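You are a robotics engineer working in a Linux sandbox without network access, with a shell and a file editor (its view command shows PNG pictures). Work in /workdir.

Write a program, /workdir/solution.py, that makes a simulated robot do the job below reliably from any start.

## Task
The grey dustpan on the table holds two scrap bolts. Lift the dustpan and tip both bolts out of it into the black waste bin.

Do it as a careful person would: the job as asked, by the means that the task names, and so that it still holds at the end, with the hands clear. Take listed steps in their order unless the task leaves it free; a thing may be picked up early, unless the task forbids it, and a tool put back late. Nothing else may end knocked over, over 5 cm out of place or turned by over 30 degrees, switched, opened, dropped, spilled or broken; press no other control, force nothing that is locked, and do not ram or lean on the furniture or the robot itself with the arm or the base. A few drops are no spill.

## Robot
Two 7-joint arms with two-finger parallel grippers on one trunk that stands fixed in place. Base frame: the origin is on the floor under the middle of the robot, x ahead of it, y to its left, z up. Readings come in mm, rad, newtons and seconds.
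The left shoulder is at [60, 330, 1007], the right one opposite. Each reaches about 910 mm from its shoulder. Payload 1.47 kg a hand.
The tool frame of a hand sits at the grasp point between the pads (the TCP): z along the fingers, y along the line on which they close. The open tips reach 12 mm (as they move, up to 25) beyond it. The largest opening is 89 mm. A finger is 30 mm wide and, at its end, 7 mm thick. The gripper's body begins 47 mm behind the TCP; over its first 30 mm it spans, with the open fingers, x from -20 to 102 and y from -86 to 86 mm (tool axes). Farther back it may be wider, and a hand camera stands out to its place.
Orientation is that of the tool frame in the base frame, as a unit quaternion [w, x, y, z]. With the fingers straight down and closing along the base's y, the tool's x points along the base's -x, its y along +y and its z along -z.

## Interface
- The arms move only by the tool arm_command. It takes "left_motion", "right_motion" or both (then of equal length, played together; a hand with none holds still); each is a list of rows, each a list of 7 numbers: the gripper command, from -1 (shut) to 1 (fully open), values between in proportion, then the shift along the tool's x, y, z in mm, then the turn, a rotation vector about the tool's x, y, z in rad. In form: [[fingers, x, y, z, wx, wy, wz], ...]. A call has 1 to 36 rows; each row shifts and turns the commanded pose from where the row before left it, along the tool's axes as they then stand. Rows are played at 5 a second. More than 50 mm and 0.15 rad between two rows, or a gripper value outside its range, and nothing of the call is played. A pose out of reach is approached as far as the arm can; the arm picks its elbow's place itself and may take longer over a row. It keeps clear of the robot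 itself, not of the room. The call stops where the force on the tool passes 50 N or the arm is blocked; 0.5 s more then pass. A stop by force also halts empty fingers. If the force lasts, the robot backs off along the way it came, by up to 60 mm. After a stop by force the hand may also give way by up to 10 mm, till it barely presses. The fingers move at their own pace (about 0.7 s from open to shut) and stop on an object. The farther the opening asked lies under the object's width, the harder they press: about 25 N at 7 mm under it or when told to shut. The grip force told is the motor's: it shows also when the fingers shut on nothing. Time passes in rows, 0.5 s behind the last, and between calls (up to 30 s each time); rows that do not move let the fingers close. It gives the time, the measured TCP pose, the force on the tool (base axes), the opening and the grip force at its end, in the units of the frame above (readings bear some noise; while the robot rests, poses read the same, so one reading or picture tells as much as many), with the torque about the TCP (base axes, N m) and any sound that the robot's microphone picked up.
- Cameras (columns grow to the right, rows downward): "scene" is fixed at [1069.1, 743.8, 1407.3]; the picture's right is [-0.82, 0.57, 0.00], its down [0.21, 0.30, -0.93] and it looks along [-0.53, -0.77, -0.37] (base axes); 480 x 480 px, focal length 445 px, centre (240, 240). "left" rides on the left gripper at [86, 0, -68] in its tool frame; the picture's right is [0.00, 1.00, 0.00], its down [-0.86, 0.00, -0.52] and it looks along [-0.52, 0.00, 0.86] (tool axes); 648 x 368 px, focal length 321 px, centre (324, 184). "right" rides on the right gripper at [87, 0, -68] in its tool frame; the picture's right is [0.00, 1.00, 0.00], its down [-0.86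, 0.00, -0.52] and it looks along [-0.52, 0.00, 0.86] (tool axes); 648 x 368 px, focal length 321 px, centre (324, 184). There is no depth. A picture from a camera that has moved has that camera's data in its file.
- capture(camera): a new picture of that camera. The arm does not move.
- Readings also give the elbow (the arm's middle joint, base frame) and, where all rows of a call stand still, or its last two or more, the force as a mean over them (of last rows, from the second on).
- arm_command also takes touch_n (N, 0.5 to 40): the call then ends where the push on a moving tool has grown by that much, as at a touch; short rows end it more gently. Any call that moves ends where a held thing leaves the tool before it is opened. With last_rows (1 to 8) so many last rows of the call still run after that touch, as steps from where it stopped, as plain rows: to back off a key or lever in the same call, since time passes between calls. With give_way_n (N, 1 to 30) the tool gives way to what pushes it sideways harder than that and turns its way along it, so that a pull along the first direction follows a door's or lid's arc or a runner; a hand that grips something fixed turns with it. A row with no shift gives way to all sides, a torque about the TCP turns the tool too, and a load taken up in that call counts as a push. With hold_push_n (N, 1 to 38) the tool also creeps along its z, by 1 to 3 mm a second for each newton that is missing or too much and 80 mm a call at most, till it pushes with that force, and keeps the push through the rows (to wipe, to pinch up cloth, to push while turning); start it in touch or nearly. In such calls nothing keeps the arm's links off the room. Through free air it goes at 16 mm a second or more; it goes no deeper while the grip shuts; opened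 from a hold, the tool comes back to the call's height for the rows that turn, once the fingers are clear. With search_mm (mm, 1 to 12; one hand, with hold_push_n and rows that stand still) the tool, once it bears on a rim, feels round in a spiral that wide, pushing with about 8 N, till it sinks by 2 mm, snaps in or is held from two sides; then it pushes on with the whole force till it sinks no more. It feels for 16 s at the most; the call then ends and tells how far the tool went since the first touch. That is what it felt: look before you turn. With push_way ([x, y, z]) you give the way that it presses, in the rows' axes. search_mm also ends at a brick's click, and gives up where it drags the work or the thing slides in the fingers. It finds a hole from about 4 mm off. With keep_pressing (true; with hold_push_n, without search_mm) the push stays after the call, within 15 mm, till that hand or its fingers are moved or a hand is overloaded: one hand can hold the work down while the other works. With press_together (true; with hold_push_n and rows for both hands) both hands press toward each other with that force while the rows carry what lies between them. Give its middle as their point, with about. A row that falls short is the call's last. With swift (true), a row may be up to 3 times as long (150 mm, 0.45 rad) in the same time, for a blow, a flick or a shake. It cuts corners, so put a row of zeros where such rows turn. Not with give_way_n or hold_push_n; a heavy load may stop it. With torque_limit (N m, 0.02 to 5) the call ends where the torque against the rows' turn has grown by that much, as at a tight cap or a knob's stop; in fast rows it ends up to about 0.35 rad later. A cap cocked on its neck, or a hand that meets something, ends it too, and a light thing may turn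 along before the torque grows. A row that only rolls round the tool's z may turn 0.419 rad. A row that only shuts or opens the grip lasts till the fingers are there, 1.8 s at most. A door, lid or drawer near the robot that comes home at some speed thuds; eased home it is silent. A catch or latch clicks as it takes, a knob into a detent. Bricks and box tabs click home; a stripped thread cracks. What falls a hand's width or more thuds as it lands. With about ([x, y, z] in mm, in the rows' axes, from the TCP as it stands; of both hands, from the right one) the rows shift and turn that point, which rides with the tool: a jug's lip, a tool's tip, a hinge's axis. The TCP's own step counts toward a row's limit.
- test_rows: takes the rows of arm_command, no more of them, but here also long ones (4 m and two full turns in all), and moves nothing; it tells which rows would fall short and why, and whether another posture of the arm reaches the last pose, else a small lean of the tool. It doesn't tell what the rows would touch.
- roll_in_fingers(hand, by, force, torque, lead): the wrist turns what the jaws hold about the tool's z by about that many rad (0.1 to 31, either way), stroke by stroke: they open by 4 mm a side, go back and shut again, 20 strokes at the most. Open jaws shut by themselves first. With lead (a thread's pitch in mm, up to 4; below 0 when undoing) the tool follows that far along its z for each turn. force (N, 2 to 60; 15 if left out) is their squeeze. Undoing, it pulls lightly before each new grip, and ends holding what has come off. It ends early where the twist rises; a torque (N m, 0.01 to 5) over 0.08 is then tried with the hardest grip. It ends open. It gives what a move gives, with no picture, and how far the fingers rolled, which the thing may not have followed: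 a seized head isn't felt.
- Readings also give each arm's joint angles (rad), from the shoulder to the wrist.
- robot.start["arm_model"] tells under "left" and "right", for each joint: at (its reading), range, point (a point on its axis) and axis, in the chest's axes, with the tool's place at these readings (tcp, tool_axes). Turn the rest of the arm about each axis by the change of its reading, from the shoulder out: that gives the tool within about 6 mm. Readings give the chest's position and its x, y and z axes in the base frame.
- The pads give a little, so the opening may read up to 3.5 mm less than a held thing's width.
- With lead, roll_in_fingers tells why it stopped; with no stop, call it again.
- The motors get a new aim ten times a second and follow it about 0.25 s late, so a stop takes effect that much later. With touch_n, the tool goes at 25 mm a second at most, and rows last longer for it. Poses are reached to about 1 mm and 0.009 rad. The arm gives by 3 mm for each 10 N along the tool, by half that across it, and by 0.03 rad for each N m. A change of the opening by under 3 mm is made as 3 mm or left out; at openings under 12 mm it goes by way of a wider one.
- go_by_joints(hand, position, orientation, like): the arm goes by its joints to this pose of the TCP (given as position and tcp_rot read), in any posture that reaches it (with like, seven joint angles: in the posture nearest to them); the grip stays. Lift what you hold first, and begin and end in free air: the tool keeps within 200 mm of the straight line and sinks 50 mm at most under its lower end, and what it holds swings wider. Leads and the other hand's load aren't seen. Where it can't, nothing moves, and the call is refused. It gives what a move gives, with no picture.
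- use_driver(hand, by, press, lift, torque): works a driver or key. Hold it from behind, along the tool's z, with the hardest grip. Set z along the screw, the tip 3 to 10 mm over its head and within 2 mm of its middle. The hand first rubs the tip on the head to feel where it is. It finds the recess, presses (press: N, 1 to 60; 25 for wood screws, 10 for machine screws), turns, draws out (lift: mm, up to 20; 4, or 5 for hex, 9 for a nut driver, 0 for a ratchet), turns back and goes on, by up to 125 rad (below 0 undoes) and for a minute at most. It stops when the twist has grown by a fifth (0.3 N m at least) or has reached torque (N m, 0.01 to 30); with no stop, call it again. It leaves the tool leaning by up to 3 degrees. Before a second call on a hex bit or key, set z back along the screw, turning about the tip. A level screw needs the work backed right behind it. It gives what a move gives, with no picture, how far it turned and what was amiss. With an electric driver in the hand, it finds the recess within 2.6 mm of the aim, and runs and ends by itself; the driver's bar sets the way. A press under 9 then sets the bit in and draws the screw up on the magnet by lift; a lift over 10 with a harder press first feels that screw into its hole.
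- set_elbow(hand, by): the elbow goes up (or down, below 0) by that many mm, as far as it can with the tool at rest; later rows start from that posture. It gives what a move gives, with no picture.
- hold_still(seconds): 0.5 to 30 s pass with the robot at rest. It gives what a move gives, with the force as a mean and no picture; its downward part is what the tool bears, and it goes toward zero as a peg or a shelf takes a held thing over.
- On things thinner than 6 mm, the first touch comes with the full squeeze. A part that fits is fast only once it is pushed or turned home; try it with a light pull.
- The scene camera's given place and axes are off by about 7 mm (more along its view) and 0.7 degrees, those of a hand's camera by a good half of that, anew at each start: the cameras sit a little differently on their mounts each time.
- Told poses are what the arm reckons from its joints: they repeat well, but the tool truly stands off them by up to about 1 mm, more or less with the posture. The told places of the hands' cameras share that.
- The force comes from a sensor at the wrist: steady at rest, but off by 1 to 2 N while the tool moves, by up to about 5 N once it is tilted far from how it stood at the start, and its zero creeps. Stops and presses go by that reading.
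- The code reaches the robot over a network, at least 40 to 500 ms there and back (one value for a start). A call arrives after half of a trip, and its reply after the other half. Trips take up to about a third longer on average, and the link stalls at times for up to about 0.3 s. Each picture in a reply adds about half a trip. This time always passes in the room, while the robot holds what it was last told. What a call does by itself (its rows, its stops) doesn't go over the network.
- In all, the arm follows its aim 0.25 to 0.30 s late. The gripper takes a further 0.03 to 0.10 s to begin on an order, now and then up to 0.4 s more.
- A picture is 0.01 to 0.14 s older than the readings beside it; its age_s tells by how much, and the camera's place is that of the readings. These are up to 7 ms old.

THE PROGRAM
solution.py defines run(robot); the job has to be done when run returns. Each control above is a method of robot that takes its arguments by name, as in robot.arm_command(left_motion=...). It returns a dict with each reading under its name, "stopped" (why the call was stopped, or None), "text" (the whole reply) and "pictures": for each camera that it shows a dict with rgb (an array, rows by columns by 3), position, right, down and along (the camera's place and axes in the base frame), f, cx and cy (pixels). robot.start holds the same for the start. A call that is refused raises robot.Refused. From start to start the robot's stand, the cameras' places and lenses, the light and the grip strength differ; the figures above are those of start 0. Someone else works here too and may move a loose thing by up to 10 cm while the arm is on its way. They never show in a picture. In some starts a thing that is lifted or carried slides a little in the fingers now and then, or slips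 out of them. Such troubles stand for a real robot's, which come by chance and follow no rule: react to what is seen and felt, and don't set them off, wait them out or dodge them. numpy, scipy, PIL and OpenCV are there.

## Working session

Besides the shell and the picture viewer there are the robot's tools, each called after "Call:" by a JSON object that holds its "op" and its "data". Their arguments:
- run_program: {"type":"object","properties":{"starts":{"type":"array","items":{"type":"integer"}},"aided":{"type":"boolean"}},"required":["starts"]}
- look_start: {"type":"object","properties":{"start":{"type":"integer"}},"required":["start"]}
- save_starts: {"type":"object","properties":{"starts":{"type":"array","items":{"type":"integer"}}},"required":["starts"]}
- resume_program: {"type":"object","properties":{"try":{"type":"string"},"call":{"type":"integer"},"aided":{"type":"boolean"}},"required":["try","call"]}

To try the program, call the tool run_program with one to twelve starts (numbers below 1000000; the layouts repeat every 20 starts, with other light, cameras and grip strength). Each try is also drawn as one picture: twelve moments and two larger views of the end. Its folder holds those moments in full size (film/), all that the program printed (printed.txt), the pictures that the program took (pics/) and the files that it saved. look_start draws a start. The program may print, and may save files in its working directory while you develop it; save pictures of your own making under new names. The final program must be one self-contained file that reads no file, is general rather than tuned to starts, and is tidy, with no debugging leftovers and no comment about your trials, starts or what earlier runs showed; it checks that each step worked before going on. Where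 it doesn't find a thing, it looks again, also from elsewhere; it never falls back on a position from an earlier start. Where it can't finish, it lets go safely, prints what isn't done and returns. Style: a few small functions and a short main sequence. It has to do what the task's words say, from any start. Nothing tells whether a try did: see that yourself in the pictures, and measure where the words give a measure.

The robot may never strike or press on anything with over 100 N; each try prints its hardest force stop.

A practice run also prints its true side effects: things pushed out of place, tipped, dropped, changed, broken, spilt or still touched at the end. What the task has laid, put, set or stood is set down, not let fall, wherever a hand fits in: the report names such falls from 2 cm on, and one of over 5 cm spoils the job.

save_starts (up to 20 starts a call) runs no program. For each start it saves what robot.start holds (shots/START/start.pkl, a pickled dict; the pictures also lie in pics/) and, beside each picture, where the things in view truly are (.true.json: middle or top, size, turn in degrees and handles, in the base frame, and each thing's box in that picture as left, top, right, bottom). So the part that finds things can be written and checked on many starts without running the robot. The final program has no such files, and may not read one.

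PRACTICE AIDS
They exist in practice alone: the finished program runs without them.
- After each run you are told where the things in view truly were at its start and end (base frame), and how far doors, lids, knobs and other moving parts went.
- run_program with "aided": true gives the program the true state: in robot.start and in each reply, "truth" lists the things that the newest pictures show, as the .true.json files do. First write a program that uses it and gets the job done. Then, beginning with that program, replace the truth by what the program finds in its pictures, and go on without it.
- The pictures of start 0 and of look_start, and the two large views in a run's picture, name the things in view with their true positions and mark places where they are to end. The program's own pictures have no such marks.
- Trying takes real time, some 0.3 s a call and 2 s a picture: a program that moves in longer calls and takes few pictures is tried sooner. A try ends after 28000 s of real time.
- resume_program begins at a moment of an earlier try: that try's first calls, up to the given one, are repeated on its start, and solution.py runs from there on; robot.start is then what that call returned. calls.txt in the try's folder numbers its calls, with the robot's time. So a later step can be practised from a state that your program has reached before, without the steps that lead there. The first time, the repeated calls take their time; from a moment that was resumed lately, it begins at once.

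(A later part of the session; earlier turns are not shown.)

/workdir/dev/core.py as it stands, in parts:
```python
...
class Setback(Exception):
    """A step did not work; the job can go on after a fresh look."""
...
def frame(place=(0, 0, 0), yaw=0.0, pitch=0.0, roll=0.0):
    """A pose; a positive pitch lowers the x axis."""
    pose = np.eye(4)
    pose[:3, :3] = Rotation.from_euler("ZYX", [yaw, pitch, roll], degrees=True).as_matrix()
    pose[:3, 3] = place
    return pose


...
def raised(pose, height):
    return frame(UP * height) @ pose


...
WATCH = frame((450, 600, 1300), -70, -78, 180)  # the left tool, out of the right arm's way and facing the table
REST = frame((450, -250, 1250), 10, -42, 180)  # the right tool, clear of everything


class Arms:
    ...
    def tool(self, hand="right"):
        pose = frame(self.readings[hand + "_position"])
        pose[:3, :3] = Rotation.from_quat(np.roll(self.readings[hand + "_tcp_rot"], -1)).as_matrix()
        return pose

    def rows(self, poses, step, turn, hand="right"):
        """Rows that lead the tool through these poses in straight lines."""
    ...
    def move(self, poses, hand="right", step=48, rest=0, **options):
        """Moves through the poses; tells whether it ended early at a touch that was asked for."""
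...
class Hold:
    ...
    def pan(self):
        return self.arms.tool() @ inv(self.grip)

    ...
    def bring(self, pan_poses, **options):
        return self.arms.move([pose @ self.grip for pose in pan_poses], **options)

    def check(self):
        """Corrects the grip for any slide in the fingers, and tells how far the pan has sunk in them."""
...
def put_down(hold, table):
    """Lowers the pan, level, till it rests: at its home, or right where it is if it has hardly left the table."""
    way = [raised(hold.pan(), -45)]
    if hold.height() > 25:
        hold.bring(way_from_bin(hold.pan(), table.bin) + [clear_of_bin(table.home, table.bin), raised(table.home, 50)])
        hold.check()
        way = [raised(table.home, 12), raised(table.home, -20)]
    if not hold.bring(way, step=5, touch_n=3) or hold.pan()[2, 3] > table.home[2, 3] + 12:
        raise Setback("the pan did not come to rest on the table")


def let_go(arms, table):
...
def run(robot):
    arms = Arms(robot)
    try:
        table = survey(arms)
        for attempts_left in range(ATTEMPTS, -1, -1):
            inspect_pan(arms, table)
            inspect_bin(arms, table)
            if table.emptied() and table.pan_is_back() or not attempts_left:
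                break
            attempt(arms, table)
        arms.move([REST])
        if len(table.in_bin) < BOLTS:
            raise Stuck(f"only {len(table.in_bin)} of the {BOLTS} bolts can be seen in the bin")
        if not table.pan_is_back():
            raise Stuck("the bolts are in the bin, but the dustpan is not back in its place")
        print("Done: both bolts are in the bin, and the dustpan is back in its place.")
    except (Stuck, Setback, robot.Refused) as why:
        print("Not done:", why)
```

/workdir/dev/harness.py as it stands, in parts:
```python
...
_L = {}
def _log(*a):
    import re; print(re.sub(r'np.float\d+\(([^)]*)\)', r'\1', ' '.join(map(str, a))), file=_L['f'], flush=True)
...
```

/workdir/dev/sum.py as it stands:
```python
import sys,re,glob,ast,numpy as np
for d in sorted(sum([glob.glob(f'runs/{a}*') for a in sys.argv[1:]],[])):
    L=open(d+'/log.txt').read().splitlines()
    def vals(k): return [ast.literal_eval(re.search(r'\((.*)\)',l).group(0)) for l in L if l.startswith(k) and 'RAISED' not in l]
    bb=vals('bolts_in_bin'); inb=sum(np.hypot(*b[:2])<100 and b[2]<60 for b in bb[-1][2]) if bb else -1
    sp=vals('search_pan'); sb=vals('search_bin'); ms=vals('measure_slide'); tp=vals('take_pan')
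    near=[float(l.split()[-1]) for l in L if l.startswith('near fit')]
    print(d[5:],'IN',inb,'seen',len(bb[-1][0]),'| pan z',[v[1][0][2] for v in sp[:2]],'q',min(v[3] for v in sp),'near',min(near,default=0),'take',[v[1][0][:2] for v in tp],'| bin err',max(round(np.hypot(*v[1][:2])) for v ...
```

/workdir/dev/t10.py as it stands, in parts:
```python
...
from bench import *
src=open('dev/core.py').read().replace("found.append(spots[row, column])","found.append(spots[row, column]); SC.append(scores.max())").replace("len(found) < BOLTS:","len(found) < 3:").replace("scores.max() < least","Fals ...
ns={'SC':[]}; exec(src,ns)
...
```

View /workdir/runs/013_start124/film.png

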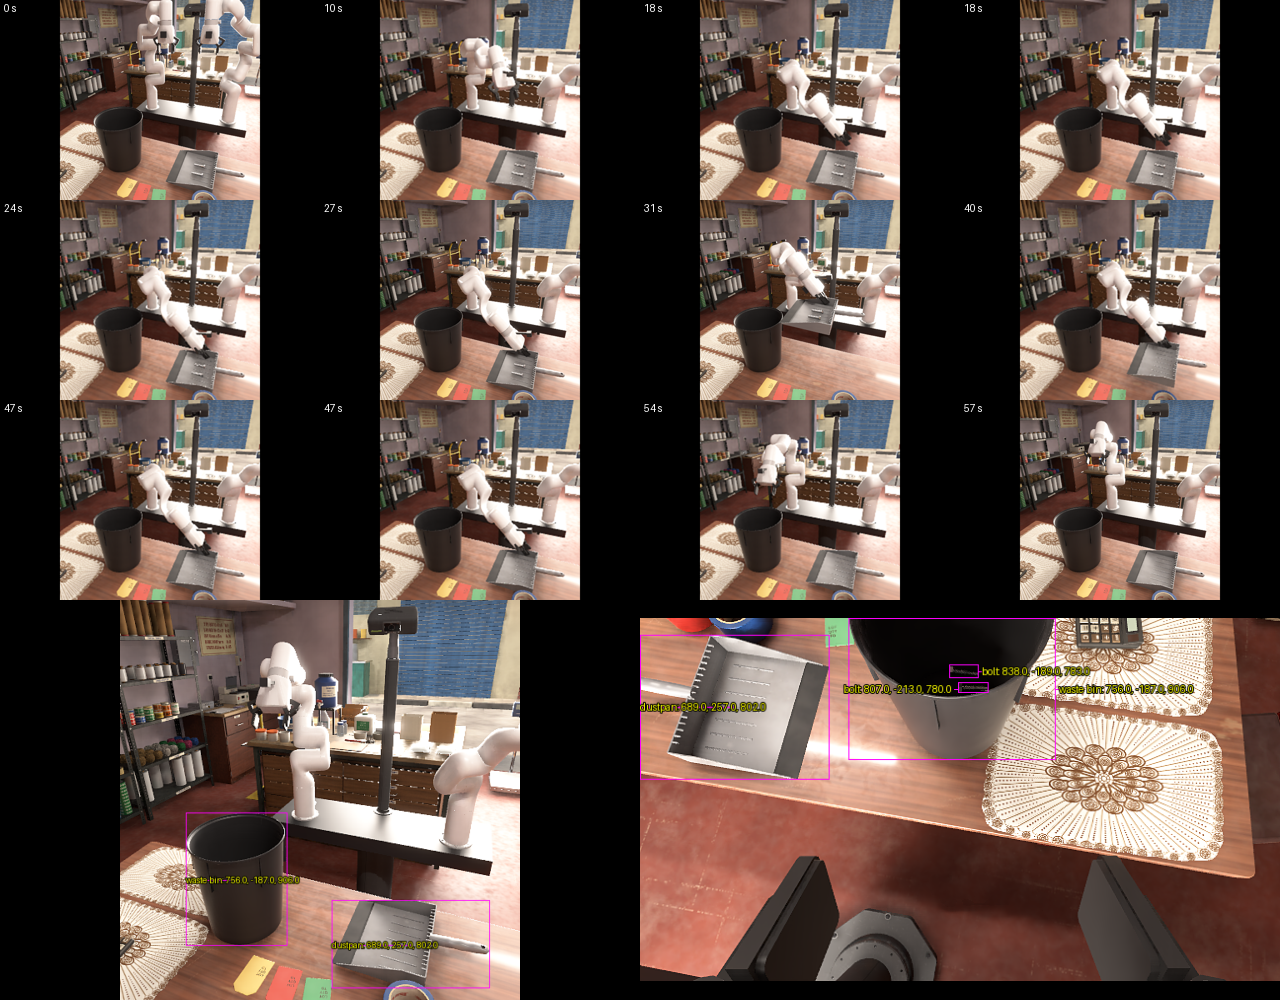

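```bash
cd /workdir; sed -n 10,30p runs/013_start127/log.txt | cut -c1-230; echo; sed -n 10,30p runs/013_start117/log.txt | cut -c1-230; echo; sed -n 12,32p runs/013_start101/log.txt | cut -c1-230
```

```text
choose_grip 45 0.00s
   mv 18.5 15 [566, 233, 883] w 40.4 Fz 0.3 pan [690.0, 258.0, 802.0] -90.0 0 bin [755, -186] [[720, 220, 782], [660, 220, 782]]   
near fit err ([5, -2, 3], -0.2) q 0.92
   mv 24.1 26 [567, 225, 801] w 40.4 Fz 0.2 pan [690.0, 258.0, 802.0] -90.0 0 bin [755, -186] [[720, 220, 782], [660, 220, 782]]  stopped in row 24 (right hand): the force on the tool changed by as much as 
   mv 24.9 1 [566, 225, 803] w 40.4 Fz -0.6 pan [690.0, 258.0, 802.0] -90.0 0 bin [755, -186] [[720, 220, 782], [660, 220, 782]]   
   mv 26.5 3 [566, 225, 803] w 2.8 Fz 0.7 pan [686.0, 258.0, 802.0] -90.0 0 bin [755, -186] [[715, 220, 782], [657, 220, 782]]   
take_pan ('err', ([6, 1, 0], 0.1)) 0.12s
search_bin ('err', [-6, 4, 0], 'q', 0.87, 'span', 135) 0.07s
plan_pour ([715, -164, 1084], -85.5) 0.00s
   mv 28.2 3 [566, 225, 822] w 3.2 Fz -0.1 pan [685.0, 259.0, 802.0] -90.0 0 bin [755, -186] [[715, 221, 782], [657, 221, 782]]   
measure_slide ('pinch', [-2.7, -0.0, -19.8], 'pitch', -0.7, 'match', 0.83) 0.06s
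lift RAISED the pan did not come up with the fingers
pour RAISED the pan did not come up with the fingers
   mv 29.4 9 [566, 225, 822] w 2.8 Fz 0.1 pan [686.0, 259.0, 802.0] -90.0 0 bin [755, -186] [[715, 221, 782], [657, 221, 782]]  stopped in row 2 (right hand): the force on the tool changed by as much as  
   mv 31.0 3 [566, 225, 822] w 40.0 Fz -0.5 pan [686.0, 259.0, 802.0] -90.0 0 bin [755, -186] [[716, 221, 782], [657, 221, 782]]   
   mv 32.1 2 [566, 225, 902] w 40.0 Fz -0.4 pan [686.0, 259.0, 802.0] -90.0 0 bin [755, -186] [[716, 221, 782], [657, 221, 782]]   
   mv 34.9 7 [603, 126, 1127] w 88.8 Fz 0.1 pan [686.0, 259.0, 802.0] -90.0 0 bin [755, -186] [[716, 221, 782], [657, 221, 782]]   
search_pan ('err', ([-2, -3, -1], 0.4), 'q', 0.92) 0.85s
bolts_in_pan ([[-126.0, -30.0], [-129.0, 29.0]], 'true', [[-131.0, 34.0, 13.0], [-131.0, -25.0, 13.0]]) 0.40s
   mv 39.4 8 [644, -208, 1131] w 88.8 Fz 0.0 pan [686.0, 259.0, 802.0] -90.0 0 bin [755, -186] [[716, 221, 782], [657, 221, 782]]   
search_bin ('err', [-4, 1, 0], 'q', 0.91, 'span', 450) 0.11s

choose_grip 45 0.00s
   mv 19.2 15 [571, 185, 889] w 39.7 Fz -0.9 pan [690.0, 208.0, 802.0] -90.0 0 bin [755, -236] [[720, 170, 782], [660, 170, 782]]   
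near fit err ([-7, -5, 3], 0.0) q 0.91
   mv 25.4 27 [565, 189, 801] w 39.7 Fz 0.2 pan [690.0, 208.0, 802.0] -90.0 0 bin [755, -236] [[720, 170, 782], [660, 170, 782]]  stopped in row 26 (right hand): the force on the tool changed by as much as 
   mv 26.3 1 [565, 189, 804] w 39.7 Fz -0.4 pan [690.0, 208.0, 802.0] -90.0 0 bin [755, -236] [[720, 170, 782], [660, 170, 782]]   
   mv 28.0 3 [565, 189, 804] w 2.7 Fz 0.2 pan [686.0, 208.0, 802.0] -90.0 0 bin [755, -236] [[716, 170, 782], [656, 170, 782]]   
take_pan ('err', ([-8, 0, 0], 0.1)) 0.10s
search_bin ('err', [-3, 1, 0], 'q', 0.88, 'span', 135) 0.08s
plan_pour ([719, -213, 1084], -84.8) 0.00s
   mv 30.5 3 [564, 188, 821] w 3.2 Fz -3.7 pan [686.0, 208.0, 816.0] -90.0 1 bin [755, -236] [[715, 170, 797], [655, 170, 798]]   
measure_slide ('pinch', [-0.5, 0.0, -1.7], 'pitch', 1.0, 'match', 0.98) 0.06s
   mv 32.6 8 [568, 145, 953] w 0.0 Fz -0.4 pan [671.0, 220.0, 802.0] -85.0 0 bin [755, -236] [[707, 186, 782], [647, 182, 782]]  stopped in row 5 (right hand): the held thing left the tool; the commanded  
lift RAISED the pan slipped out of the fingers
pour RAISED the pan slipped out of the fingers
   mv 34.3 3 [568, 145, 954] w 40.0 Fz -0.5 pan [671.0, 220.0, 802.0] -85.0 0 bin [755, -236] [[707, 186, 782], [647, 182, 782]]   
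   mv 35.5 2 [568, 145, 1033] w 40.0 Fz -0.1 pan [671.0, 220.0, 802.0] -85.0 0 bin [755, -236] [[707, 186, 782], [647, 182, 782]]   
   mv 37.8 7 [604, 83, 1137] w 88.3 Fz 0.0 pan [671.0, 220.0, 802.0] -85.0 0 bin [755, -236] [[707, 186, 782], [647, 182, 782]]   
search_pan ('err', ([-5, -2, 7], 0.4), 'q', 0.93) 0.57s
bolts_in_pan ([[-143.0, -28.0], [-127.0, 32.0]], 'true', [[-129.0, 36.0, 5.0], [-130.0, -25.0, 5.0]]) 0.38s
   mv 41.6 8 [647, -250, 1131] w 88.3 Fz 0.1 pan [671.0, 220.0, 802.0] -85.0 0 bin [755, -236] [[707, 186, 782], [647, 182, 782]]   
search_bin ('err', [0, 0, 0], 'q', 0.95, 'span', 450) 0.09s

near fit err ([-8, -2, 3], 0.8) q 0.86
   mv 27.1 27 [565, 237, 801] w 39.8 Fz -1.1 pan [690.0, 258.0, 802.0] -90.0 0 bin [755, -186] [[720, 220, 782], [660, 220, 782]]  stopped in row 26 (right hand): the force on the tool changed by as much as 
   mv 28.8 1 [565, 238, 803] w 39.8 Fz -1.3 pan [690.0, 258.0, 802.0] -90.0 0 bin [755, -186] [[720, 220, 782], [660, 220, 782]]   
   mv 30.5 3 [564, 239, 803] w 2.7 Fz -1.4 pan [686.0, 259.0, 802.0] -89.0 0 bin [755, -186] [[717, 221, 782], [657, 221, 782]]   
take_pan ('err', ([-7, -1, -1], -0.1)) 0.13s
search_bin ('err', [10, -6, -1], 'q', 0.92, 'span', 135) 0.08s
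plan_pour ([723, -166, 1083], -84.2) 0.00s
   mv 33.2 3 [565, 238, 820] w 3.1 Fz -4.2 pan [687.0, 259.0, 818.0] -89.0 1 bin [755, -186] [[717, 221, 798], [657, 221, 799]]   
measure_slide ('pinch', [-0.6, 0.0, -0.7], 'pitch', -0.3, 'match', 0.97) 0.06s
   mv 36.1 8 [574, 101, 1106] w 3.1 Fz -4.1 pan [693.0, 134.0, 1093.0] -84.0 2 bin [755, -186] [[811, 67, 1072], [794, 78, 1070]]   
measure_slide ('pinch', [-3.1, 0.0, -11.0], 'pitch', 5.3, 'match', 0.63) 0.06s
search_bin ('err', [10, -3, -1], 'q', 0.85, 'span', 135) 0.08s
   mv 41.3 16 [608, -228, 1218] w 3.1 Fz -4.9 pan [728.0, -207.0, 1237.0] 29.0 90 bin [757, -190] [[684, -233, 782], [781, -179, 780]] thud, thud  
   mv 46.0 19 [562, 237, 865] w 3.1 Fz -4.0 pan [684.0, 255.0, 848.0] -88.0 2 bin [757, -190] [[684, -233, 782], [781, -179, 780]]   
measure_slide ('pinch', [2.2, 0.0, -20.2], 'pitch', 9.3, 'match', 0.64) 0.07s
   mv 49.5 14 [564, 244, 820] w 2.7 Fz -2.4 pan [686.0, 259.0, 804.0] -89.0 2 bin [757, -190] [[684, -233, 782], [781, -179, 780]]  stopped in row 13 (right hand): the force on the tool changed by as much as 
   mv 51.3 3 [564, 244, 820] w 40.2 Fz -1.2 pan [686.0, 258.0, 802.0] -89.0 0 bin [757, -190] [[684, -233, 782], [781, -179, 780]]   
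   mv 52.4 2 [564, 243, 899] w 40.2 Fz -2.4 pan [686.0, 258.0, 802.0] -89.0 0 bin [757, -190] [[684, -233, 782], [781, -179, 780]]   
   mv 54.6 7 [608, 126, 1136] w 88.5 Fz -1.1 pan [686.0, 258.0, 802.0] -89.0 0 bin [757, -190] [[684, -233, 782], [781, -179, 780]]   
search_pan ('err', ([-2, 3, 5], 0.7), 'q', 0.96) 0.71s
bolts_in_pan ([], 'true', []) 0.21s
```

```bash
cd /workdir; python - <<'E'
s=open('dev/core.py').read()
s=s.replace("""    if not hold.bring(way, step=5, touch_n=3) or hold.pan()[2, 3] > table.home[2, 3] + 12:
""","""    touched = hold.bring(way, step=5, touch_n=3)
    hold.check()
    if not touched or hold.pan()[2, 3] > table.home[2, 3] + 12:
""")
s=s.replace("REST = frame((450, -250, 1250), 10, -42, 180)  # the right tool, clear of everything\n","")
s=s.replace("        arms.move([REST])\n","        arms.move([raised(arms.tool(), 120)])\n")
open('dev/core.py','w').write(s)
E
cat > dev/inject.py <<'E'

# ======== injected troubles (dev only)
import zlib as _z
_S = {}
def _inject(s, kw):
    case = _S['case']; st = _L['stack']; rows = kw.get('right_motion')
    if _S.get('done') or rows is None: return kw
    def drop(k):
        _S['done'] = True; _log('INJECT drop', case, 'after row', k, 'of', len(rows))
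        s.robot.arm_command(right_motion=rows[:k] + [[0.0, 0, 0, 0, 0, 0, 0]] * 3)
        return dict(kw, right_motion=[[-1.0, 0, 0, 0, 0, 0, 0]] * 4)
    if case == 'wait' and st[-1:] == ['lift'] and len(rows) > 5: return drop(len(rows))
    if case == 'rise' and st[-1:] == ['lift'] and len(rows) > 5: return drop(6)
    if case.startswith('tip') and st[-1:] == ['pour']: return drop(int(case[3:]))
    if case.startswith('back') and st[-1:] == ['put_down'] and 'touch_n' not in kw: return drop(int(case[4:]))
    return kw
INJECT = _inject
_run2 = run
def run(robot):
    _S['case'] = CASE
    _run2(robot)
E
cat > dev/mk.sh <<'E'
#!/bin/bash
cd /workdir; (cat dev/core.py dev/harness.py dev/inject.py; echo "CASE='$1'") > solution.py
E
chmod +x dev/mk.sh; dev/mk.sh wait
```

```text
(no output)
```

Call:
{"op": "run_program", "data": {"starts": [124,125,126], "aided": true}}

```text
start 124: the program ran to its end; ended at 121 s after 92 calls; force stops 0; side effects: none; picture: runs/014_start124/film.png
truly, at the start (base frame, mm): dustpan middle [690.0, 258.0, 802.0], turned -90.0 degrees; waste bin middle [755.0, -186.0, 906.0], turned -90.0 degrees; bolt middle [720.0, 220.0, 782.0], turned -90.0 degrees; bolt middle [660.0, 220.0, 782.0], turned -90.0 degrees
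truly, at the end (base frame, mm): dustpan middle [689.0, 259.0, 802.0], turned -89.0 degrees; waste bin middle [754.0, -186.0, 906.0], turned -90.0 degrees; bolt middle [693.0, -168.0, 782.0], turned -24.0 degrees; bolt middle [745.0, -123.0, 779.0], turned -155.0 degrees
Setback: the pan slipped out of the fingers
Done: both bolts are in the bin, and the dustpan is back in its place.

start 125: the program ran to its end; ended at 97 s after 67 calls; force stops 0; side effects: none; picture: runs/014_start125/film.png
truly, at the start (base frame, mm): dustpan middle [690.0, 208.0, 802.0], turned -90.0 degrees; waste bin middle [755.0, -236.0, 906.0], turned -90.0 degrees; bolt middle [720.0, 170.0, 782.0], turned -90.0 degrees; bolt middle [660.0, 170.0, 782.0], turned -90.0 degrees
truly, at the end (base frame, mm): dustpan middle [688.0, 208.0, 802.0], turned -90.0 degrees; waste bin middle [755.0, -236.0, 906.0], turned -90.0 degrees; bolt middle [800.0, -268.0, 783.0], turned 53.0 degrees; bolt middle [734.0, -258.0, 782.0], turned -37.0 degrees
Setback: the pan slipped out of the fingers
Done: both bolts are in the bin, and the dustpan is back in its place.

start 126: the program ran to its end; ended at 104 s after 67 calls; force stops 0; side effects: none; picture: runs/014_start126/film.png
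truly, at the start (base frame, mm): dustpan middle [640.0, 258.0, 802.0], turned -90.0 degrees; waste bin middle [705.0, -186.0, 906.0], turned -90.0 degrees; bolt middle [670.0, 220.0, 782.0], turned -90.0 degrees; bolt middle [610.0, 220.0, 782.0], turned -90.0 degrees
truly, at the end (base frame, mm): dustpan middle [637.0, 256.0, 802.0], turned -91.0 degrees; waste bin middle [705.0, -189.0, 906.0], turned -90.0 degrees; bolt middle [674.0, -253.0, 783.0], turned -28.0 degrees; bolt middle [716.0, -233.0, 781.0], turned 9.0 degrees
Setback: the pan slipped out of the fingers
Done: both bolts are in the bin, and the dustpan is back in its place.
```

```bash
cd /workdir; python dev/sum.py 014; for s in 124 125 126; do grep -A4 INJECT runs/014_start$s/log.txt | cut -c1-230; done; sed -n '/INJECT/,$p' runs/014_start124/log.txt | cut -c1-200
```

```text
014_start124 IN 2 seen 2 | pan z [0, 3] q 0.92 near 0.8 take [[-2, 1], [-1, 0], [-2, -1]] | bin err 10 q 0.83 | sunk [1, 1, 5, 7, 6, 2, 2, 1] m 0.74  ['lift RAISED the pan slipped out of the fingers']
014_start125 IN 2 seen 2 | pan z [-2, 4] q 0.91 near 0.77 take [[-3, 0], [-3, 0]] | bin err 10 q 0.85 | sunk [1, 1, 1, 1, 0] m 0.83  ['lift RAISED the pan slipped out of the fingers']
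014_start126 IN 2 seen 2 | pan z [-3, -1] q 0.95 near 0.79 take [[-4, -2], [-5, 0]] | bin err 5 q 0.89 | sunk [0, 1, 1, 1, 1] m 0.73  ['lift RAISED the pan slipped out of the fingers']
INJECT drop wait after row 8 of 8
   mv 35.5 4 [573, 104, 1106] w 0.0 Fz -0.2 pan [691.0, 126.0, 802.0] -85.0 0 bin [755, -186] [[727, 87, 782], [655, 84, 781]]   
lift RAISED the pan slipped out of the fingers
pour RAISED the pan slipped out of the fingers
   mv 37.1 3 [573, 104, 1106] w 40.2 Fz -0.2 pan [691.0, 126.0, 802.0] -85.0 0 bin [755, -186] [[727, 87, 782], [655, 84, 781]]   
INJECT drop wait after row 8 of 8
   mv 35.6 4 [574, 55, 1106] w 0.0 Fz -0.1 pan [687.0, 76.0, 802.0] -83.0 0 bin [755, -236] [[722, 36, 782], [655, 32, 781]]   
lift RAISED the pan slipped out of the fingers
pour RAISED the pan slipped out of the fingers
   mv 37.3 3 [574, 55, 1106] w 40.0 Fz -0.2 pan [687.0, 76.0, 802.0] -83.0 0 bin [755, -236] [[722, 36, 782], [655, 32, 781]]   
INJECT drop wait after row 8 of 8
   mv 37.0 4 [521, 105, 1105] w 0.0 Fz 0.1 pan [634.0, 125.0, 802.0] -83.0 0 bin [705, -186] [[662, 88, 781], [613, 84, 782]]   
lift RAISED the pan slipped out of the fingers
pour RAISED the pan slipped out of the fingers
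   mv 38.8 3 [521, 105, 1105] w 40.1 Fz 0.2 pan [634.0, 125.0, 802.0] -83.0 0 bin [705, -186] [[662, 88, 781], [613, 84, 782]]   
INJECT drop wait after row 8 of 8
   mv 35.5 4 [573, 104, 1106] w 0.0 Fz -0.2 pan [691.0, 126.0, 802.0] -85.0 0 bin [755, -186] [[727, 87, 782], [655, 84, 781]]   
lift RAISED the pan slipped out of the fingers
pour RAISED the pan slipped out of the fingers
   mv 37.1 3 [573, 104, 1106] w 40.2 Fz -0.2 pan [691.0, 126.0, 802.0] -85.0 0 bin [755, -186] [[727, 87, 782], [655, 84, 781]]   
   mv 38.2 2 [574, 104, 1186] w 40.2 Fz 0.2 pan [691.0, 126.0, 802.0] -85.0 0 bin [755, -186] [[727, 87, 782], [655, 84, 781]]   
   mv 40.2 7 [604, 122, 1134] w 88.9 Fz 0.7 pan [691.0, 126.0, 802.0] -85.0 0 bin [755, -186] [[727, 87, 782], [655, 84, 781]]   
search_pan ('err', ([2, -1, 4], 0.4), 'q', 0.95) 0.77s
   mv 43.3 3 [602, 5, 1133] w 88.9 Fz 0.0 pan [691.0, 126.0, 802.0] -85.0 0 bin [755, -186] [[727, 87, 782], [655, 84, 781]]   
search_pan ('err', ([2, -1, 3], 0.5), 'q', 0.93) 0.62s
bolts_in_pan ([[-125.0, -38.0], [-125.0, 31.0]], 'true', [[-132.0, 35.0, 9.0], [-135.0, -37.0, 8.0]]) 0.45s
   mv 46.4 5 [648, -210, 1130] w 88.9 Fz 0.1 pan [691.0, 126.0, 802.0] -85.0 0 bin [755, -186] [[727, 87, 782], [655, 84, 781]]   
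search_bin ('err', [-1, -2, 0], 'q', 0.94, 'span', 450) 0.10s
bolts_in_bin ([], 'true', [[-27.0, 275.0, 12.0], [-99.0, 272.0, 11.0]]) 0.14s
choose_grip 35 0.00s
   mv 51.3 13 [571, 84, 886] w 40.2 Fz -0.2 pan [691.0, 126.0, 802.0] -85.0 0 bin [755, -186] [[727, 87, 782], [655, 84, 781]]   
near fit err ([-2, 0, 1], 0.2) q 0.8
   mv 57.0 27 [572, 91, 802] w 40.2 Fz 0.3 pan [691.0, 126.0, 802.0] -85.0 0 bin [755, -186] [[727, 87, 782], [655, 84, 781]]  stopped in row 25 (right hand): the force on the tool changed by as much 
   mv 57.8 1 [572, 90, 804] w 40.2 Fz 0.1 pan [691.0, 126.0, 802.0] -85.0 0 bin [755, -186] [[727, 87, 782], [655, 84, 781]]   
   mv 59.4 3 [572, 90, 804] w 2.7 Fz 0.0 pan [690.0, 126.0, 802.0] -85.0 0 bin [755, -186] [[726, 87, 782], [654, 83, 781]]   
take_pan ('err', ([-1, 0, 0], 0.0)) 0.14s
search_bin ('err', [1, 10, 0], 'q', 0.84, 'span', 135) 0.09s
plan_pour ([721, -166, 1084], -83.7) 0.00s
   mv 61.1 2 [571, 91, 822] w 3.1 Fz -3.5 pan [689.0, 126.0, 817.0] -85.0 1 bin [755, -186] [[725, 88, 797], [653, 84, 797]]   
measure_slide ('pinch', [-0.3, -0.0, -1.4], 'pitch', 0.7, 'match', 0.95) 0.07s
   mv 63.4 7 [567, 98, 1107] w 3.1 Fz -2.8 pan [684.0, 136.0, 1100.0] -83.0 3 bin [755, -186] [[723, 98, 1082], [651, 92, 1081]]   
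measure_slide ('pinch', [-0.7, 0.0, -4.7], 'pitch', 2.3, 'match', 0.8) 0.07s
search_bin ('err', [3, 10, 0], 'q', 0.83, 'span', 135) 0.09s
   mv 67.6 15 [607, -223, 1219] w 3.1 Fz -2.3 pan [727.0, -205.0, 1242.0] 109.0 92 bin [753, -186] [[693, -168, 783], [744, -122, 780]] thud, thud  
   mv 72.2 19 [565, 235, 859] w 3.1 Fz -2.4 pan [686.0, 260.0, 849.0] -90.0 2 bin [754, -186] [[693, -168, 782], [745, -123, 779]]   
measure_slide ('pinch', [-0.0, 0.0, -7.0], 'pitch', 3.3, 'match', 0.75) 0.07s
   mv 75.6 15 [568, 234, 811] w 2.7 Fz -1.4 pan [689.0, 258.0, 802.0] -89.0 0 bin [754, -186] [[693, -168, 782], [745, -123, 779]]  stopped in row 13 (right hand): the force on the tool changed by as 
measure_slide ('pinch', [0.3, 0.0, -6.0], 'pitch', 2.3, 'match', 0.74) 0.07s
   mv 77.4 3 [568, 233, 811] w 40.2 Fz 0.0 pan [689.0, 258.0, 802.0] -89.0 0 bin [754, -186] [[693, -168, 782], [745, -123, 779]]   
   mv 78.4 2 [568, 234, 890] w 40.2 Fz -0.2 pan [689.0, 258.0, 802.0] -89.0 0 bin [754, -186] [[693, -168, 782], [745, -123, 779]]   
   mv 80.6 8 [603, 3, 1132] w 88.5 Fz -0.4 pan [653.0, 311.0, 802.0] -90.0 0 bin [754, -186] [[693, -168, 782], [745, -123, 779]]   
search_pan ('err', ([2, 1, 1], 0.7), 'q', 0.96) 0.79s
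   mv 83.8 4 [575, 168, 1131] w 88.5 Fz -0.4 pan [653.0, 311.0, 802.0] -90.0 0 bin [754, -186] [[693, -168, 782], [745, -123, 779]]   
search_pan ('err', ([2, 1, 2], 0.7), 'q', 0.96) 0.89s
bolts_in_pan ([], 'true', [[306.0, 35.0, 10.0], [261.0, 88.0, 7.0]]) 0.24s
   mv 87.7 9 [646, -209, 1128] w 88.5 Fz 0.2 pan [653.0, 311.0, 802.0] -90.0 0 bin [754, -186] [[693, -168, 782], [745, -123, 779]]   
search_bin ('err', [-1, -2, 0], 'q', 0.94, 'span', 450) 0.10s
bolts_in_bin ([[-66.0, 24.0], [3.0, 72.0]], 'true', [[-60.0, 20.0, 12.0], [-8.0, 65.0, 9.0]]) 0.27s
choose_grip 45 0.00s
   mv 92.1 15 [532, 280, 887] w 40.2 Fz 1.4 pan [653.0, 311.0, 802.0] -90.0 0 bin [754, -186] [[693, -168, 782], [745, -123, 779]]   
near fit err ([-3, 1, -1], 0.4) q 0.86
   mv 97.7 27 [533, 285, 801] w 40.2 Fz 0.6 pan [654.0, 312.0, 802.0] -90.0 0 bin [754, -186] [[693, -168, 782], [745, -123, 779]]  stopped in row 24 (right hand): the force on the tool changed by as 
   mv 99.3 1 [532, 286, 804] w 40.2 Fz -0.1 pan [654.0, 312.0, 802.0] -90.0 0 bin [754, -186] [[693, -168, 782], [745, -123, 779]]   
   mv 100.9 3 [532, 286, 804] w 2.7 Fz -0.4 pan [652.0, 312.0, 802.0] -89.0 0 bin [754, -186] [[693, -168, 782], [745, -123, 779]]   
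take_pan ('err', ([-2, -1, 1], -0.4)) 0.16s
   mv 102.2 2 [532, 287, 822] w 3.1 Fz -2.4 pan [652.0, 313.0, 818.0] -89.0 1 bin [754, -186] [[693, -168, 782], [745, -123, 779]]   
measure_slide ('pinch', [-0.8, 0.0, -1.6], 'pitch', 1.0, 'match', 0.99) 0.06s
   mv 103.6 2 [531, 287, 875] w 3.1 Fz -2.4 pan [652.0, 313.0, 871.0] -89.0 3 bin [754, -186] [[693, -168, 782], [745, -123, 779]]   
   mv 104.9 3 [568, 233, 856] w 3.1 Fz -2.2 pan [689.0, 258.0, 852.0] -90.0 1 bin [754, -186] [[693, -168, 782], [745, -123, 779]]   
measure_slide ('pinch', [-0.8, 0.0, -1.6], 'pitch', 1.0, 'match', 0.98) 0.07s
   mv 108.2 15 [568, 233, 804] w 3.1 Fz -1.4 pan [689.0, 259.0, 802.0] -89.0 0 bin [754, -186] [[693, -168, 782], [745, -123, 779]]  stopped in row 12 (right hand): the force on the tool changed by as
measure_slide ('pinch', [-0.5, 0.0, -0.6], 'pitch', -0.0, 'match', 0.98) 0.07s
   mv 109.9 3 [568, 233, 804] w 40.2 Fz 0.0 pan [689.0, 259.0, 802.0] -89.0 0 bin [754, -186] [[693, -168, 782], [745, -123, 779]]   
   mv 111.1 2 [568, 233, 884] w 40.2 Fz 0.2 pan [689.0, 259.0, 802.0] -89.0 0 bin [754, -186] [[693, -168, 782], [745, -123, 779]]   
   mv 113.0 6 [575, 169, 1132] w 88.5 Fz -0.2 pan [689.0, 259.0, 802.0] -89.0 0 bin [754, -186] [[693, -168, 782], [745, -123, 779]]   
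search_pan ('err', ([2, -2, 3], 0.1), 'q', 0.92) 0.97s
   mv 115.3 2 [605, 124, 1132] w 88.5 Fz -0.6 pan [689.0, 259.0, 802.0] -89.0 0 bin [754, -186] [[693, -168, 782], [745, -123, 779]]   
search_pan ('err', ([2, -2, 3], 0.0), 'q', 0.93) 1.01s
bolts_in_pan ([], 'true', [[253.0, -1.0, 9.0], [209.0, 52.0, 6.0]]) 0.28s
   mv 119.0 8 [645, -210, 1130] w 88.5 Fz 0.0 pan [689.0, 259.0, 802.0] -89.0 0 bin [754, -186] [[693, -168, 782], [745, -123, 779]]   
search_bin ('err', [-2, -1, 0], 'q', 0.93, 'span', 450) 0.12s
bolts_in_bin ([[-65.0, 23.0], [3.0, 69.0]], 'true', [[-59.0, 19.0, 12.0], [-7.0, 64.0, 9.0]]) 0.31s
   mv 121.1 3 [645, -209, 1252] w 88.5 Fz 0.3 pan [689.0, 259.0, 802.0] -89.0 0 bin [754, -186] [[693, -168, 782], [745, -123, 779]]   
```

```bash
cd /workdir; python - <<'E'
s=open('dev/core.py').read()
s=s.replace("""        raise Setback("the pan did not come to rest on the table")
""","""        raise Setback("the pan did not come to rest on the table")
    table.pan = hold.pan()
""")
open('dev/core.py','w').write(s)
s=open('dev/inject.py').read()
s=s.replace("_S['case'] = CASE","_S['case'] = CASE.split(',')[int(np.asarray(robot.start['right_position']).sum()*10) % len(CASE.split(','))]")
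open('dev/inject.py','w').write(s)
E
dev/mk.sh tip2,tip4,tip8,tip12,back3,back8,back13
```

```text
(no output)
```

Call:
{"op": "run_program", "data": {"starts": [128,129,130,131,132,133,134,135,136,137], "aided": true}}

```text
start 128: the program ran to its end; ended at 66 s after 45 calls; force stops 0; side effects: dustpan tipped; dustpan on the floor; picture: runs/015_start128/film.png
truly, at the start (base frame, mm): dustpan middle [690.0, 208.0, 802.0], turned -90.0 degrees; waste bin middle [755.0, -236.0, 906.0], turned -90.0 degrees; bolt middle [720.0, 170.0, 782.0], turned -90.0 degrees; bolt middle [660.0, 170.0, 782.0], turned -90.0 degrees
truly, at the end (base frame, mm): dustpan middle [305.0, -189.0, 25.0], turned 148.0 degrees; waste bin middle [757.0, -238.0, 906.0], turned -87.0 degrees
Setback: the pan slipped out of the fingers
Not done: the dustpan is not to be seen standing on the table

start 129: the program ran to its end; ended at 69 s after 44 calls; force stops 0; side effects: none; picture: runs/015_start129/film.png
truly, at the start (base frame, mm): dustpan middle [640.0, 258.0, 802.0], turned -90.0 degrees; waste bin middle [705.0, -186.0, 906.0], turned -90.0 degrees; bolt middle [670.0, 220.0, 782.0], turned -90.0 degrees; bolt middle [610.0, 220.0, 782.0], turned -90.0 degrees
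truly, at the end (base frame, mm): dustpan middle [619.0, -45.0, 1071.0], turned -84.0 degrees; waste bin middle [676.0, -172.0, 906.0], turned -70.0 degrees
Setback: the pan slipped out of the fingers
Not done: the dustpan is not to be seen standing on the table

start 130: the program ran to its end; ended at 110 s after 88 calls; force stops 0; side effects: none; picture: runs/015_start130/film.png
truly, at the start (base frame, mm): dustpan middle [690.0, 258.0, 802.0], turned -90.0 degrees; waste bin middle [755.0, -186.0, 906.0], turned -90.0 degrees; bolt middle [720.0, 220.0, 782.0], turned -90.0 degrees; bolt middle [660.0, 220.0, 782.0], turned -90.0 degrees
truly, at the end (base frame, mm): dustpan middle [710.0, -68.0, 1072.0], turned -96.0 degrees; waste bin middle [741.0, -179.0, 906.0], turned -79.0 degrees
Setback: the pan did not come up with the fingers
Setback: the pan did not come up with the fingers
Setback: the pan slipped out of the fingers
Not done: the dustpan is not to be seen standing on the table

start 131: the program ran to its end; ended at 75 s after 44 calls; force stops 0; side effects: dustpan tipped; picture: runs/015_start131/film.png
truly, at the start (base frame, mm): dustpan middle [690.0, 208.0, 802.0], turned -90.0 degrees; waste bin middle [755.0, -236.0, 906.0], turned -90.0 degrees; bolt middle [720.0, 170.0, 782.0], turned -90.0 degrees; bolt middle [660.0, 170.0, 782.0], turned -90.0 degrees
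truly, at the end (base frame, mm): dustpan middle [584.0, -136.0, 892.0], turned -122.0 degrees; waste bin middle [756.0, -240.0, 906.0], turned -89.0 degrees; bolt middle [598.0, -39.0, 775.0], turned -94.0 degrees; bolt middle [587.0, -142.0, 779.0], turned 33.0 degrees
Setback: the pan slipped out of the fingers
Not done: the dustpan is not to be seen standing on the table

start 132: the program ran to its end; ended at 90 s after 68 calls; force stops 0; side effects: bolt was dropped, not set down; dustpan was dropped, not set down; picture: runs/015_start132/film.png
truly, at the start (base frame, mm): dustpan middle [640.0, 258.0, 802.0], turned -90.0 degrees; waste bin middle [705.0, -186.0, 906.0], turned -90.0 degrees; bolt middle [670.0, 220.0, 782.0], turned -90.0 degrees; bolt middle [610.0, 220.0, 782.0], turned -90.0 degrees
truly, at the end (base frame, mm): dustpan middle [639.0, 256.0, 802.0], turned -91.0 degrees; waste bin middle [710.0, -199.0, 906.0], turned -87.0 degrees; bolt middle [660.0, -258.0, 783.0], turned 148.0 degrees; bolt middle [789.0, -178.0, 780.0], turned 94.0 degrees
Setback: the pan slipped out of the fingers
Done: both bolts are in the bin, and the dustpan is back in its place.

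start 133: the program ran to its end; ended at 64 s after 44 calls; force stops 0; side effects: none; picture: runs/015_start133/film.png
truly, at the start (base frame, mm): dustpan middle [690.0, 258.0, 802.0], turned -90.0 degrees; waste bin middle [755.0, -186.0, 906.0], turned -90.0 degrees; bolt middle [720.0, 220.0, 782.0], turned -90.0 degrees; bolt middle [660.0, 220.0, 782.0], turned -90.0 degrees
truly, at the end (base frame, mm): dustpan middle [309.0, 41.0, 65.0], turned -54.0 degrees; waste bin middle [744.0, -183.0, 906.0], turned -85.0 degrees
Setback: the pan slipped out of the fingers
Not done: the dustpan is not to be seen standing on the table

start 134: the program ran to its end; ended at 61 s after 44 calls; force stops 0; side effects: bolt on the floor; picture: runs/015_start134/film.png
truly, at the start (base frame, mm): dustpan middle [690.0, 208.0, 802.0], turned -90.0 degrees; waste bin middle [755.0, -236.0, 906.0], turned -90.0 degrees; bolt middle [720.0, 170.0, 782.0], turned -90.0 degrees; bolt middle [660.0, 170.0, 782.0], turned -90.0 degrees
truly, at the end (base frame, mm): dustpan middle [358.0, -195.0, 32.0], turned -89.0 degrees; waste bin middle [752.0, -236.0, 906.0], turned -90.0 degrees; bolt middle [555.0, 63.0, 778.0], turned -101.0 degrees
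Setback: the pan slipped out of the fingers
Not done: the dustpan is not to be seen standing on the table

start 135: the program ran to its end; ended at 136 s after 87 calls; force stops 0; side effects: none; picture: runs/015_start135/film.png
truly, at the start (base frame, mm): dustpan middle [640.0, 258.0, 802.0], turned -90.0 degrees; waste bin middle [705.0, -186.0, 906.0], turned -90.0 degrees; bolt middle [670.0, 220.0, 782.0], turned -90.0 degrees; bolt middle [610.0, 220.0, 782.0], turned -90.0 degrees
truly, at the end (base frame, mm): dustpan middle [641.0, 259.0, 802.0], turned -89.0 degrees; waste bin middle [705.0, -186.0, 906.0], turned -90.0 degrees; bolt middle [663.0, -232.0, 782.0], turned 147.0 degrees; bolt middle [684.0, -219.0, 781.0], turned 162.0 degrees
Setback: the pan slipped out of the fingers
Done: both bolts are in the bin, and the dustpan is back in its place.

start 136: the program ran to its end; ended at 68 s after 45 calls; force stops 0; side effects: dustpan tipped; dustpan on the floor; picture: runs/015_start136/film.png
truly, at the start (base frame, mm): dustpan middle [690.0, 258.0, 802.0], turned -90.0 degrees; waste bin middle [755.0, -186.0, 906.0], turned -90.0 degrees; bolt middle [720.0, 220.0, 782.0], turned -90.0 degrees; bolt middle [660.0, 220.0, 782.0], turned -90.0 degrees
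truly, at the end (base frame, mm): dustpan middle [209.0, 305.0, 25.0], turned -110.0 degrees; waste bin middle [759.0, -194.0, 906.0], turned -90.0 degrees
Setback: the pan slipped out of the fingers
Not done: the dustpan is not to be seen standing on the table

start 137: the program ran to its end; ended at 63 s after 44 calls; force stops 0; side effects: bolt on the floor; picture: runs/015_start137/film.png
truly, at the start (base frame, mm): dustpan middle [690.0, 208.0, 802.0], turned -90.0 degrees; waste bin middle [755.0, -236.0, 906.0], turned -90.0 degrees; bolt middle [720.0, 170.0, 782.0], turned -90.0 degrees; bolt middle [660.0, 170.0, 782.0], turned -90.0 degrees
truly, at the end (base frame, mm): dustpan middle [360.0, -514.0, 32.0], turned -45.0 degrees; waste bin middle [753.0, -236.0, 906.0], turned -88.0 degrees; bolt middle [246.0, 149.0, 5.0], turned -134.0 degrees
Setback: the pan slipped out of the fingers
Not done: the dustpan is not to be seen standing on the table
```

```bash
cd /workdir; grep -h INJECT runs/015*/log.txt; grep -B5 -A5 "lift RAISED the pan did not" runs/015_start130/log.txt | cut -c1-200; echo; sed -n '/INJECT/,$p' runs/015_start130/log.txt | cut -c1-200; echo;  sed -n '/INJECT/,$p' runs/015_start131/log.txt | cut -c1-200
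```

```text
INJECT drop back3 after row 3 of 19
INJECT drop tip12 after row 12 of 15
INJECT drop tip12 after row 12 of 15
INJECT drop tip4 after row 4 of 15
INJECT drop tip2 after row 2 of 15
INJECT drop tip12 after row 12 of 16
INJECT drop tip8 after row 8 of 15
INJECT drop back8 after row 8 of 19
INJECT drop back3 after row 3 of 19
INJECT drop tip8 after row 8 of 15
take_pan ('err', ([-2, 0, 0], 0.1)) 0.14s
search_bin ('err', [0, 1, 0], 'q', 0.84, 'span', 135) 0.07s
plan_pour ([719, -164, 1084], -85.2) 0.00s
   mv 30.2 2 [567, 233, 821] w 2.8 Fz -0.3 pan [689.0, 258.0, 802.0] -90.0 0 bin [755, -186] [[719, 220, 782], [659, 220, 782]]   
measure_slide ('pinch', [-0.6, -0.0, -16.7], 'pitch', 0.7, 'match', 0.9) 0.06s
lift RAISED the pan did not come up with the fingers
pour RAISED the pan did not come up with the fingers
   mv 31.4 10 [568, 233, 821] w 2.8 Fz 0.3 pan [689.0, 259.0, 802.0] -90.0 0 bin [755, -186] [[719, 220, 782], [659, 221, 782]]  stopped in row 2 (right hand): the force on the tool changed by as much
measure_slide ('pinch', [-0.8, 0.0, -16.0], 'pitch', -0.3, 'match', 0.9) 0.05s
   mv 33.4 3 [568, 233, 821] w 40.0 Fz -0.2 pan [689.0, 259.0, 802.0] -90.0 0 bin [755, -186] [[719, 221, 782], [659, 221, 782]]   
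   mv 34.6 2 [568, 234, 901] w 40.0 Fz -0.4 pan [689.0, 259.0, 802.0] -90.0 0 bin [755, -186] [[719, 221, 782], [659, 221, 782]]   
--
take_pan ('err', ([-1, 0, 0], 0.1)) 0.12s
search_bin ('err', [0, 1, 0], 'q', 0.85, 'span', 135) 0.07s
plan_pour ([718, -165, 1084], -84.9) 0.00s
   mv 56.1 2 [566, 233, 820] w 4.3 Fz -2.4 pan [687.0, 259.0, 810.0] -89.0 4 bin [755, -186] [[716, 220, 789], [657, 220, 793]]   
measure_slide ('pinch', [-2.2, 0.0, -13.4], 'pitch', 0.3, 'match', 0.85) 0.06s
lift RAISED the pan did not come up with the fingers
pour RAISED the pan did not come up with the fingers
   mv 57.1 10 [566, 234, 821] w 2.8 Fz -0.3 pan [687.0, 260.0, 802.0] -90.0 0 bin [755, -186] [[717, 221, 782], [657, 221, 782]]  stopped in row 1 (right hand): the force on the tool changed by as muc
measure_slide ('pinch', [-0.6, -0.0, -17.8], 'pitch', 0.7, 'match', 0.92) 0.06s
   mv 58.9 3 [565, 233, 821] w 40.0 Fz -0.4 pan [687.0, 260.0, 802.0] -90.0 0 bin [755, -186] [[717, 221, 782], [657, 221, 782]]   
   mv 60.1 2 [566, 233, 902] w 40.0 Fz -0.5 pan [687.0, 260.0, 802.0] -90.0 0 bin [755, -186] [[717, 221, 782], [657, 221, 782]]   

INJECT drop tip12 after row 12 of 15
   mv 90.3 4 [599, -173, 1228] w 0.0 Fz -0.7 pan [710.0, -68.0, 1072.0] -96.0 0 bin [741, -179] [[678, -218, 782], [668, -213, 788]]   
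pour RAISED the pan slipped out of the fingers
   mv 91.9 3 [599, -173, 1228] w 40.0 Fz -0.8 pan [710.0, -68.0, 1072.0] -96.0 0 bin [741, -179] [[678, -218, 782], [668, -213, 788]]   
   mv 93.0 2 [599, -172, 1308] w 40.0 Fz -0.7 pan [710.0, -68.0, 1072.0] -96.0 0 bin [741, -179] [[678, -218, 782], [668, -213, 788]]   
   mv 96.1 12 [601, 124, 1126] w 88.8 Fz -0.5 pan [710.0, -68.0, 1072.0] -96.0 0 bin [741, -179] [[678, -218, 782], [668, -213, 788]]   
search_pan ('err', ([-47, 178, -5], 102.7), 'q', 0.21) 0.76s
   mv 99.4 4 [556, 309, 1127] w 88.8 Fz -0.4 pan [710.0, -68.0, 1072.0] -96.0 0 bin [741, -179] []   
search_pan ('err', ([-589, 178, -91], -87.3), 'q', 0.25) 0.80s
   mv 103.5 8 [528, -59, 1126] w 88.8 Fz -0.3 pan [710.0, -68.0, 1072.0] -96.0 0 bin [741, -179] []   
search_pan ('err', ([-297, 48, 42], -179.7), 'q', 0.23) 0.62s
   mv 106.2 6 [695, 132, 1129] w 88.8 Fz 0.2 pan [710.0, -68.0, 1072.0] -96.0 0 bin [741, -179] []   
search_pan ('err', ([-217, 293, -88], 17.4), 'q', 0.26) 0.85s
   mv 110.0 9 [478, -231, 1126] w 88.8 Fz -0.5 pan [710.0, -68.0, 1072.0] -96.0 0 bin [741, -179] []   
search_pan ('err', ([-114, -63, 77], -172.1), 'q', 0.22) 0.98s
inspect_pan RAISED the dustpan is not to be seen standing on the table

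INJECT drop tip4 after row 4 of 15
   mv 48.0 4 [590, -94, 1140] w 0.0 Fz -0.6 pan [584.0, -136.0, 892.0] -122.0 90 bin [756, -240] [[598, -39, 775], [587, -142, 779]]   
pour RAISED the pan slipped out of the fingers
   mv 49.9 3 [590, -94, 1141] w 40.0 Fz -0.4 pan [584.0, -136.0, 892.0] -122.0 90 bin [756, -240] [[598, -39, 775], [587, -142, 779]]   
   mv 51.3 2 [590, -94, 1220] w 40.0 Fz -0.6 pan [584.0, -136.0, 892.0] -122.0 90 bin [756, -240] [[598, -39, 775], [587, -142, 779]]   
   mv 54.0 8 [604, 79, 1130] w 88.3 Fz -0.4 pan [584.0, -136.0, 892.0] -122.0 90 bin [756, -240] [[598, -39, 775], [587, -142, 779]]   
search_pan ('err', ([-66, 293, -85], 106.8), 'q', 0.39) 0.75s
   mv 57.8 4 [562, 260, 1127] w 88.3 Fz 0.0 pan [584.0, -136.0, 892.0] -122.0 90 bin [756, -240] [[598, -39, 775], [587, -142, 779]]   
search_pan ('err', ([-714, 64, -80], -62.6), 'q', 0.24) 0.71s
   mv 63.0 8 [532, -102, 1126] w 88.3 Fz -0.1 pan [584.0, -136.0, 892.0] -122.0 90 bin [756, -240] [[598, -39, 775], [587, -142, 779]]   
search_pan ('err', ([-94, 248, -30], 129.4), 'q', 0.34) 0.66s
   mv 67.8 6 [700, 83, 1130] w 88.3 Fz -0.3 pan [584.0, -136.0, 892.0] -122.0 90 bin [756, -240] [[598, -39, 775], [587, -142, 779]]   
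search_pan ('err', ([-571, 45, 14], -76.8), 'q', 0.22) 0.75s
   mv 73.3 9 [483, -269, 1127] w 88.3 Fz 0.0 pan [584.0, -136.0, 892.0] -122.0 90 bin [756, -240] [[598, -39, 775], [587, -142, 779]]   
search_pan ('err', ([-16, 291, 74], 123.6), 'q', 0.36) 0.70s
inspect_pan RAISED the dustpan is not to be seen standing on the table
```

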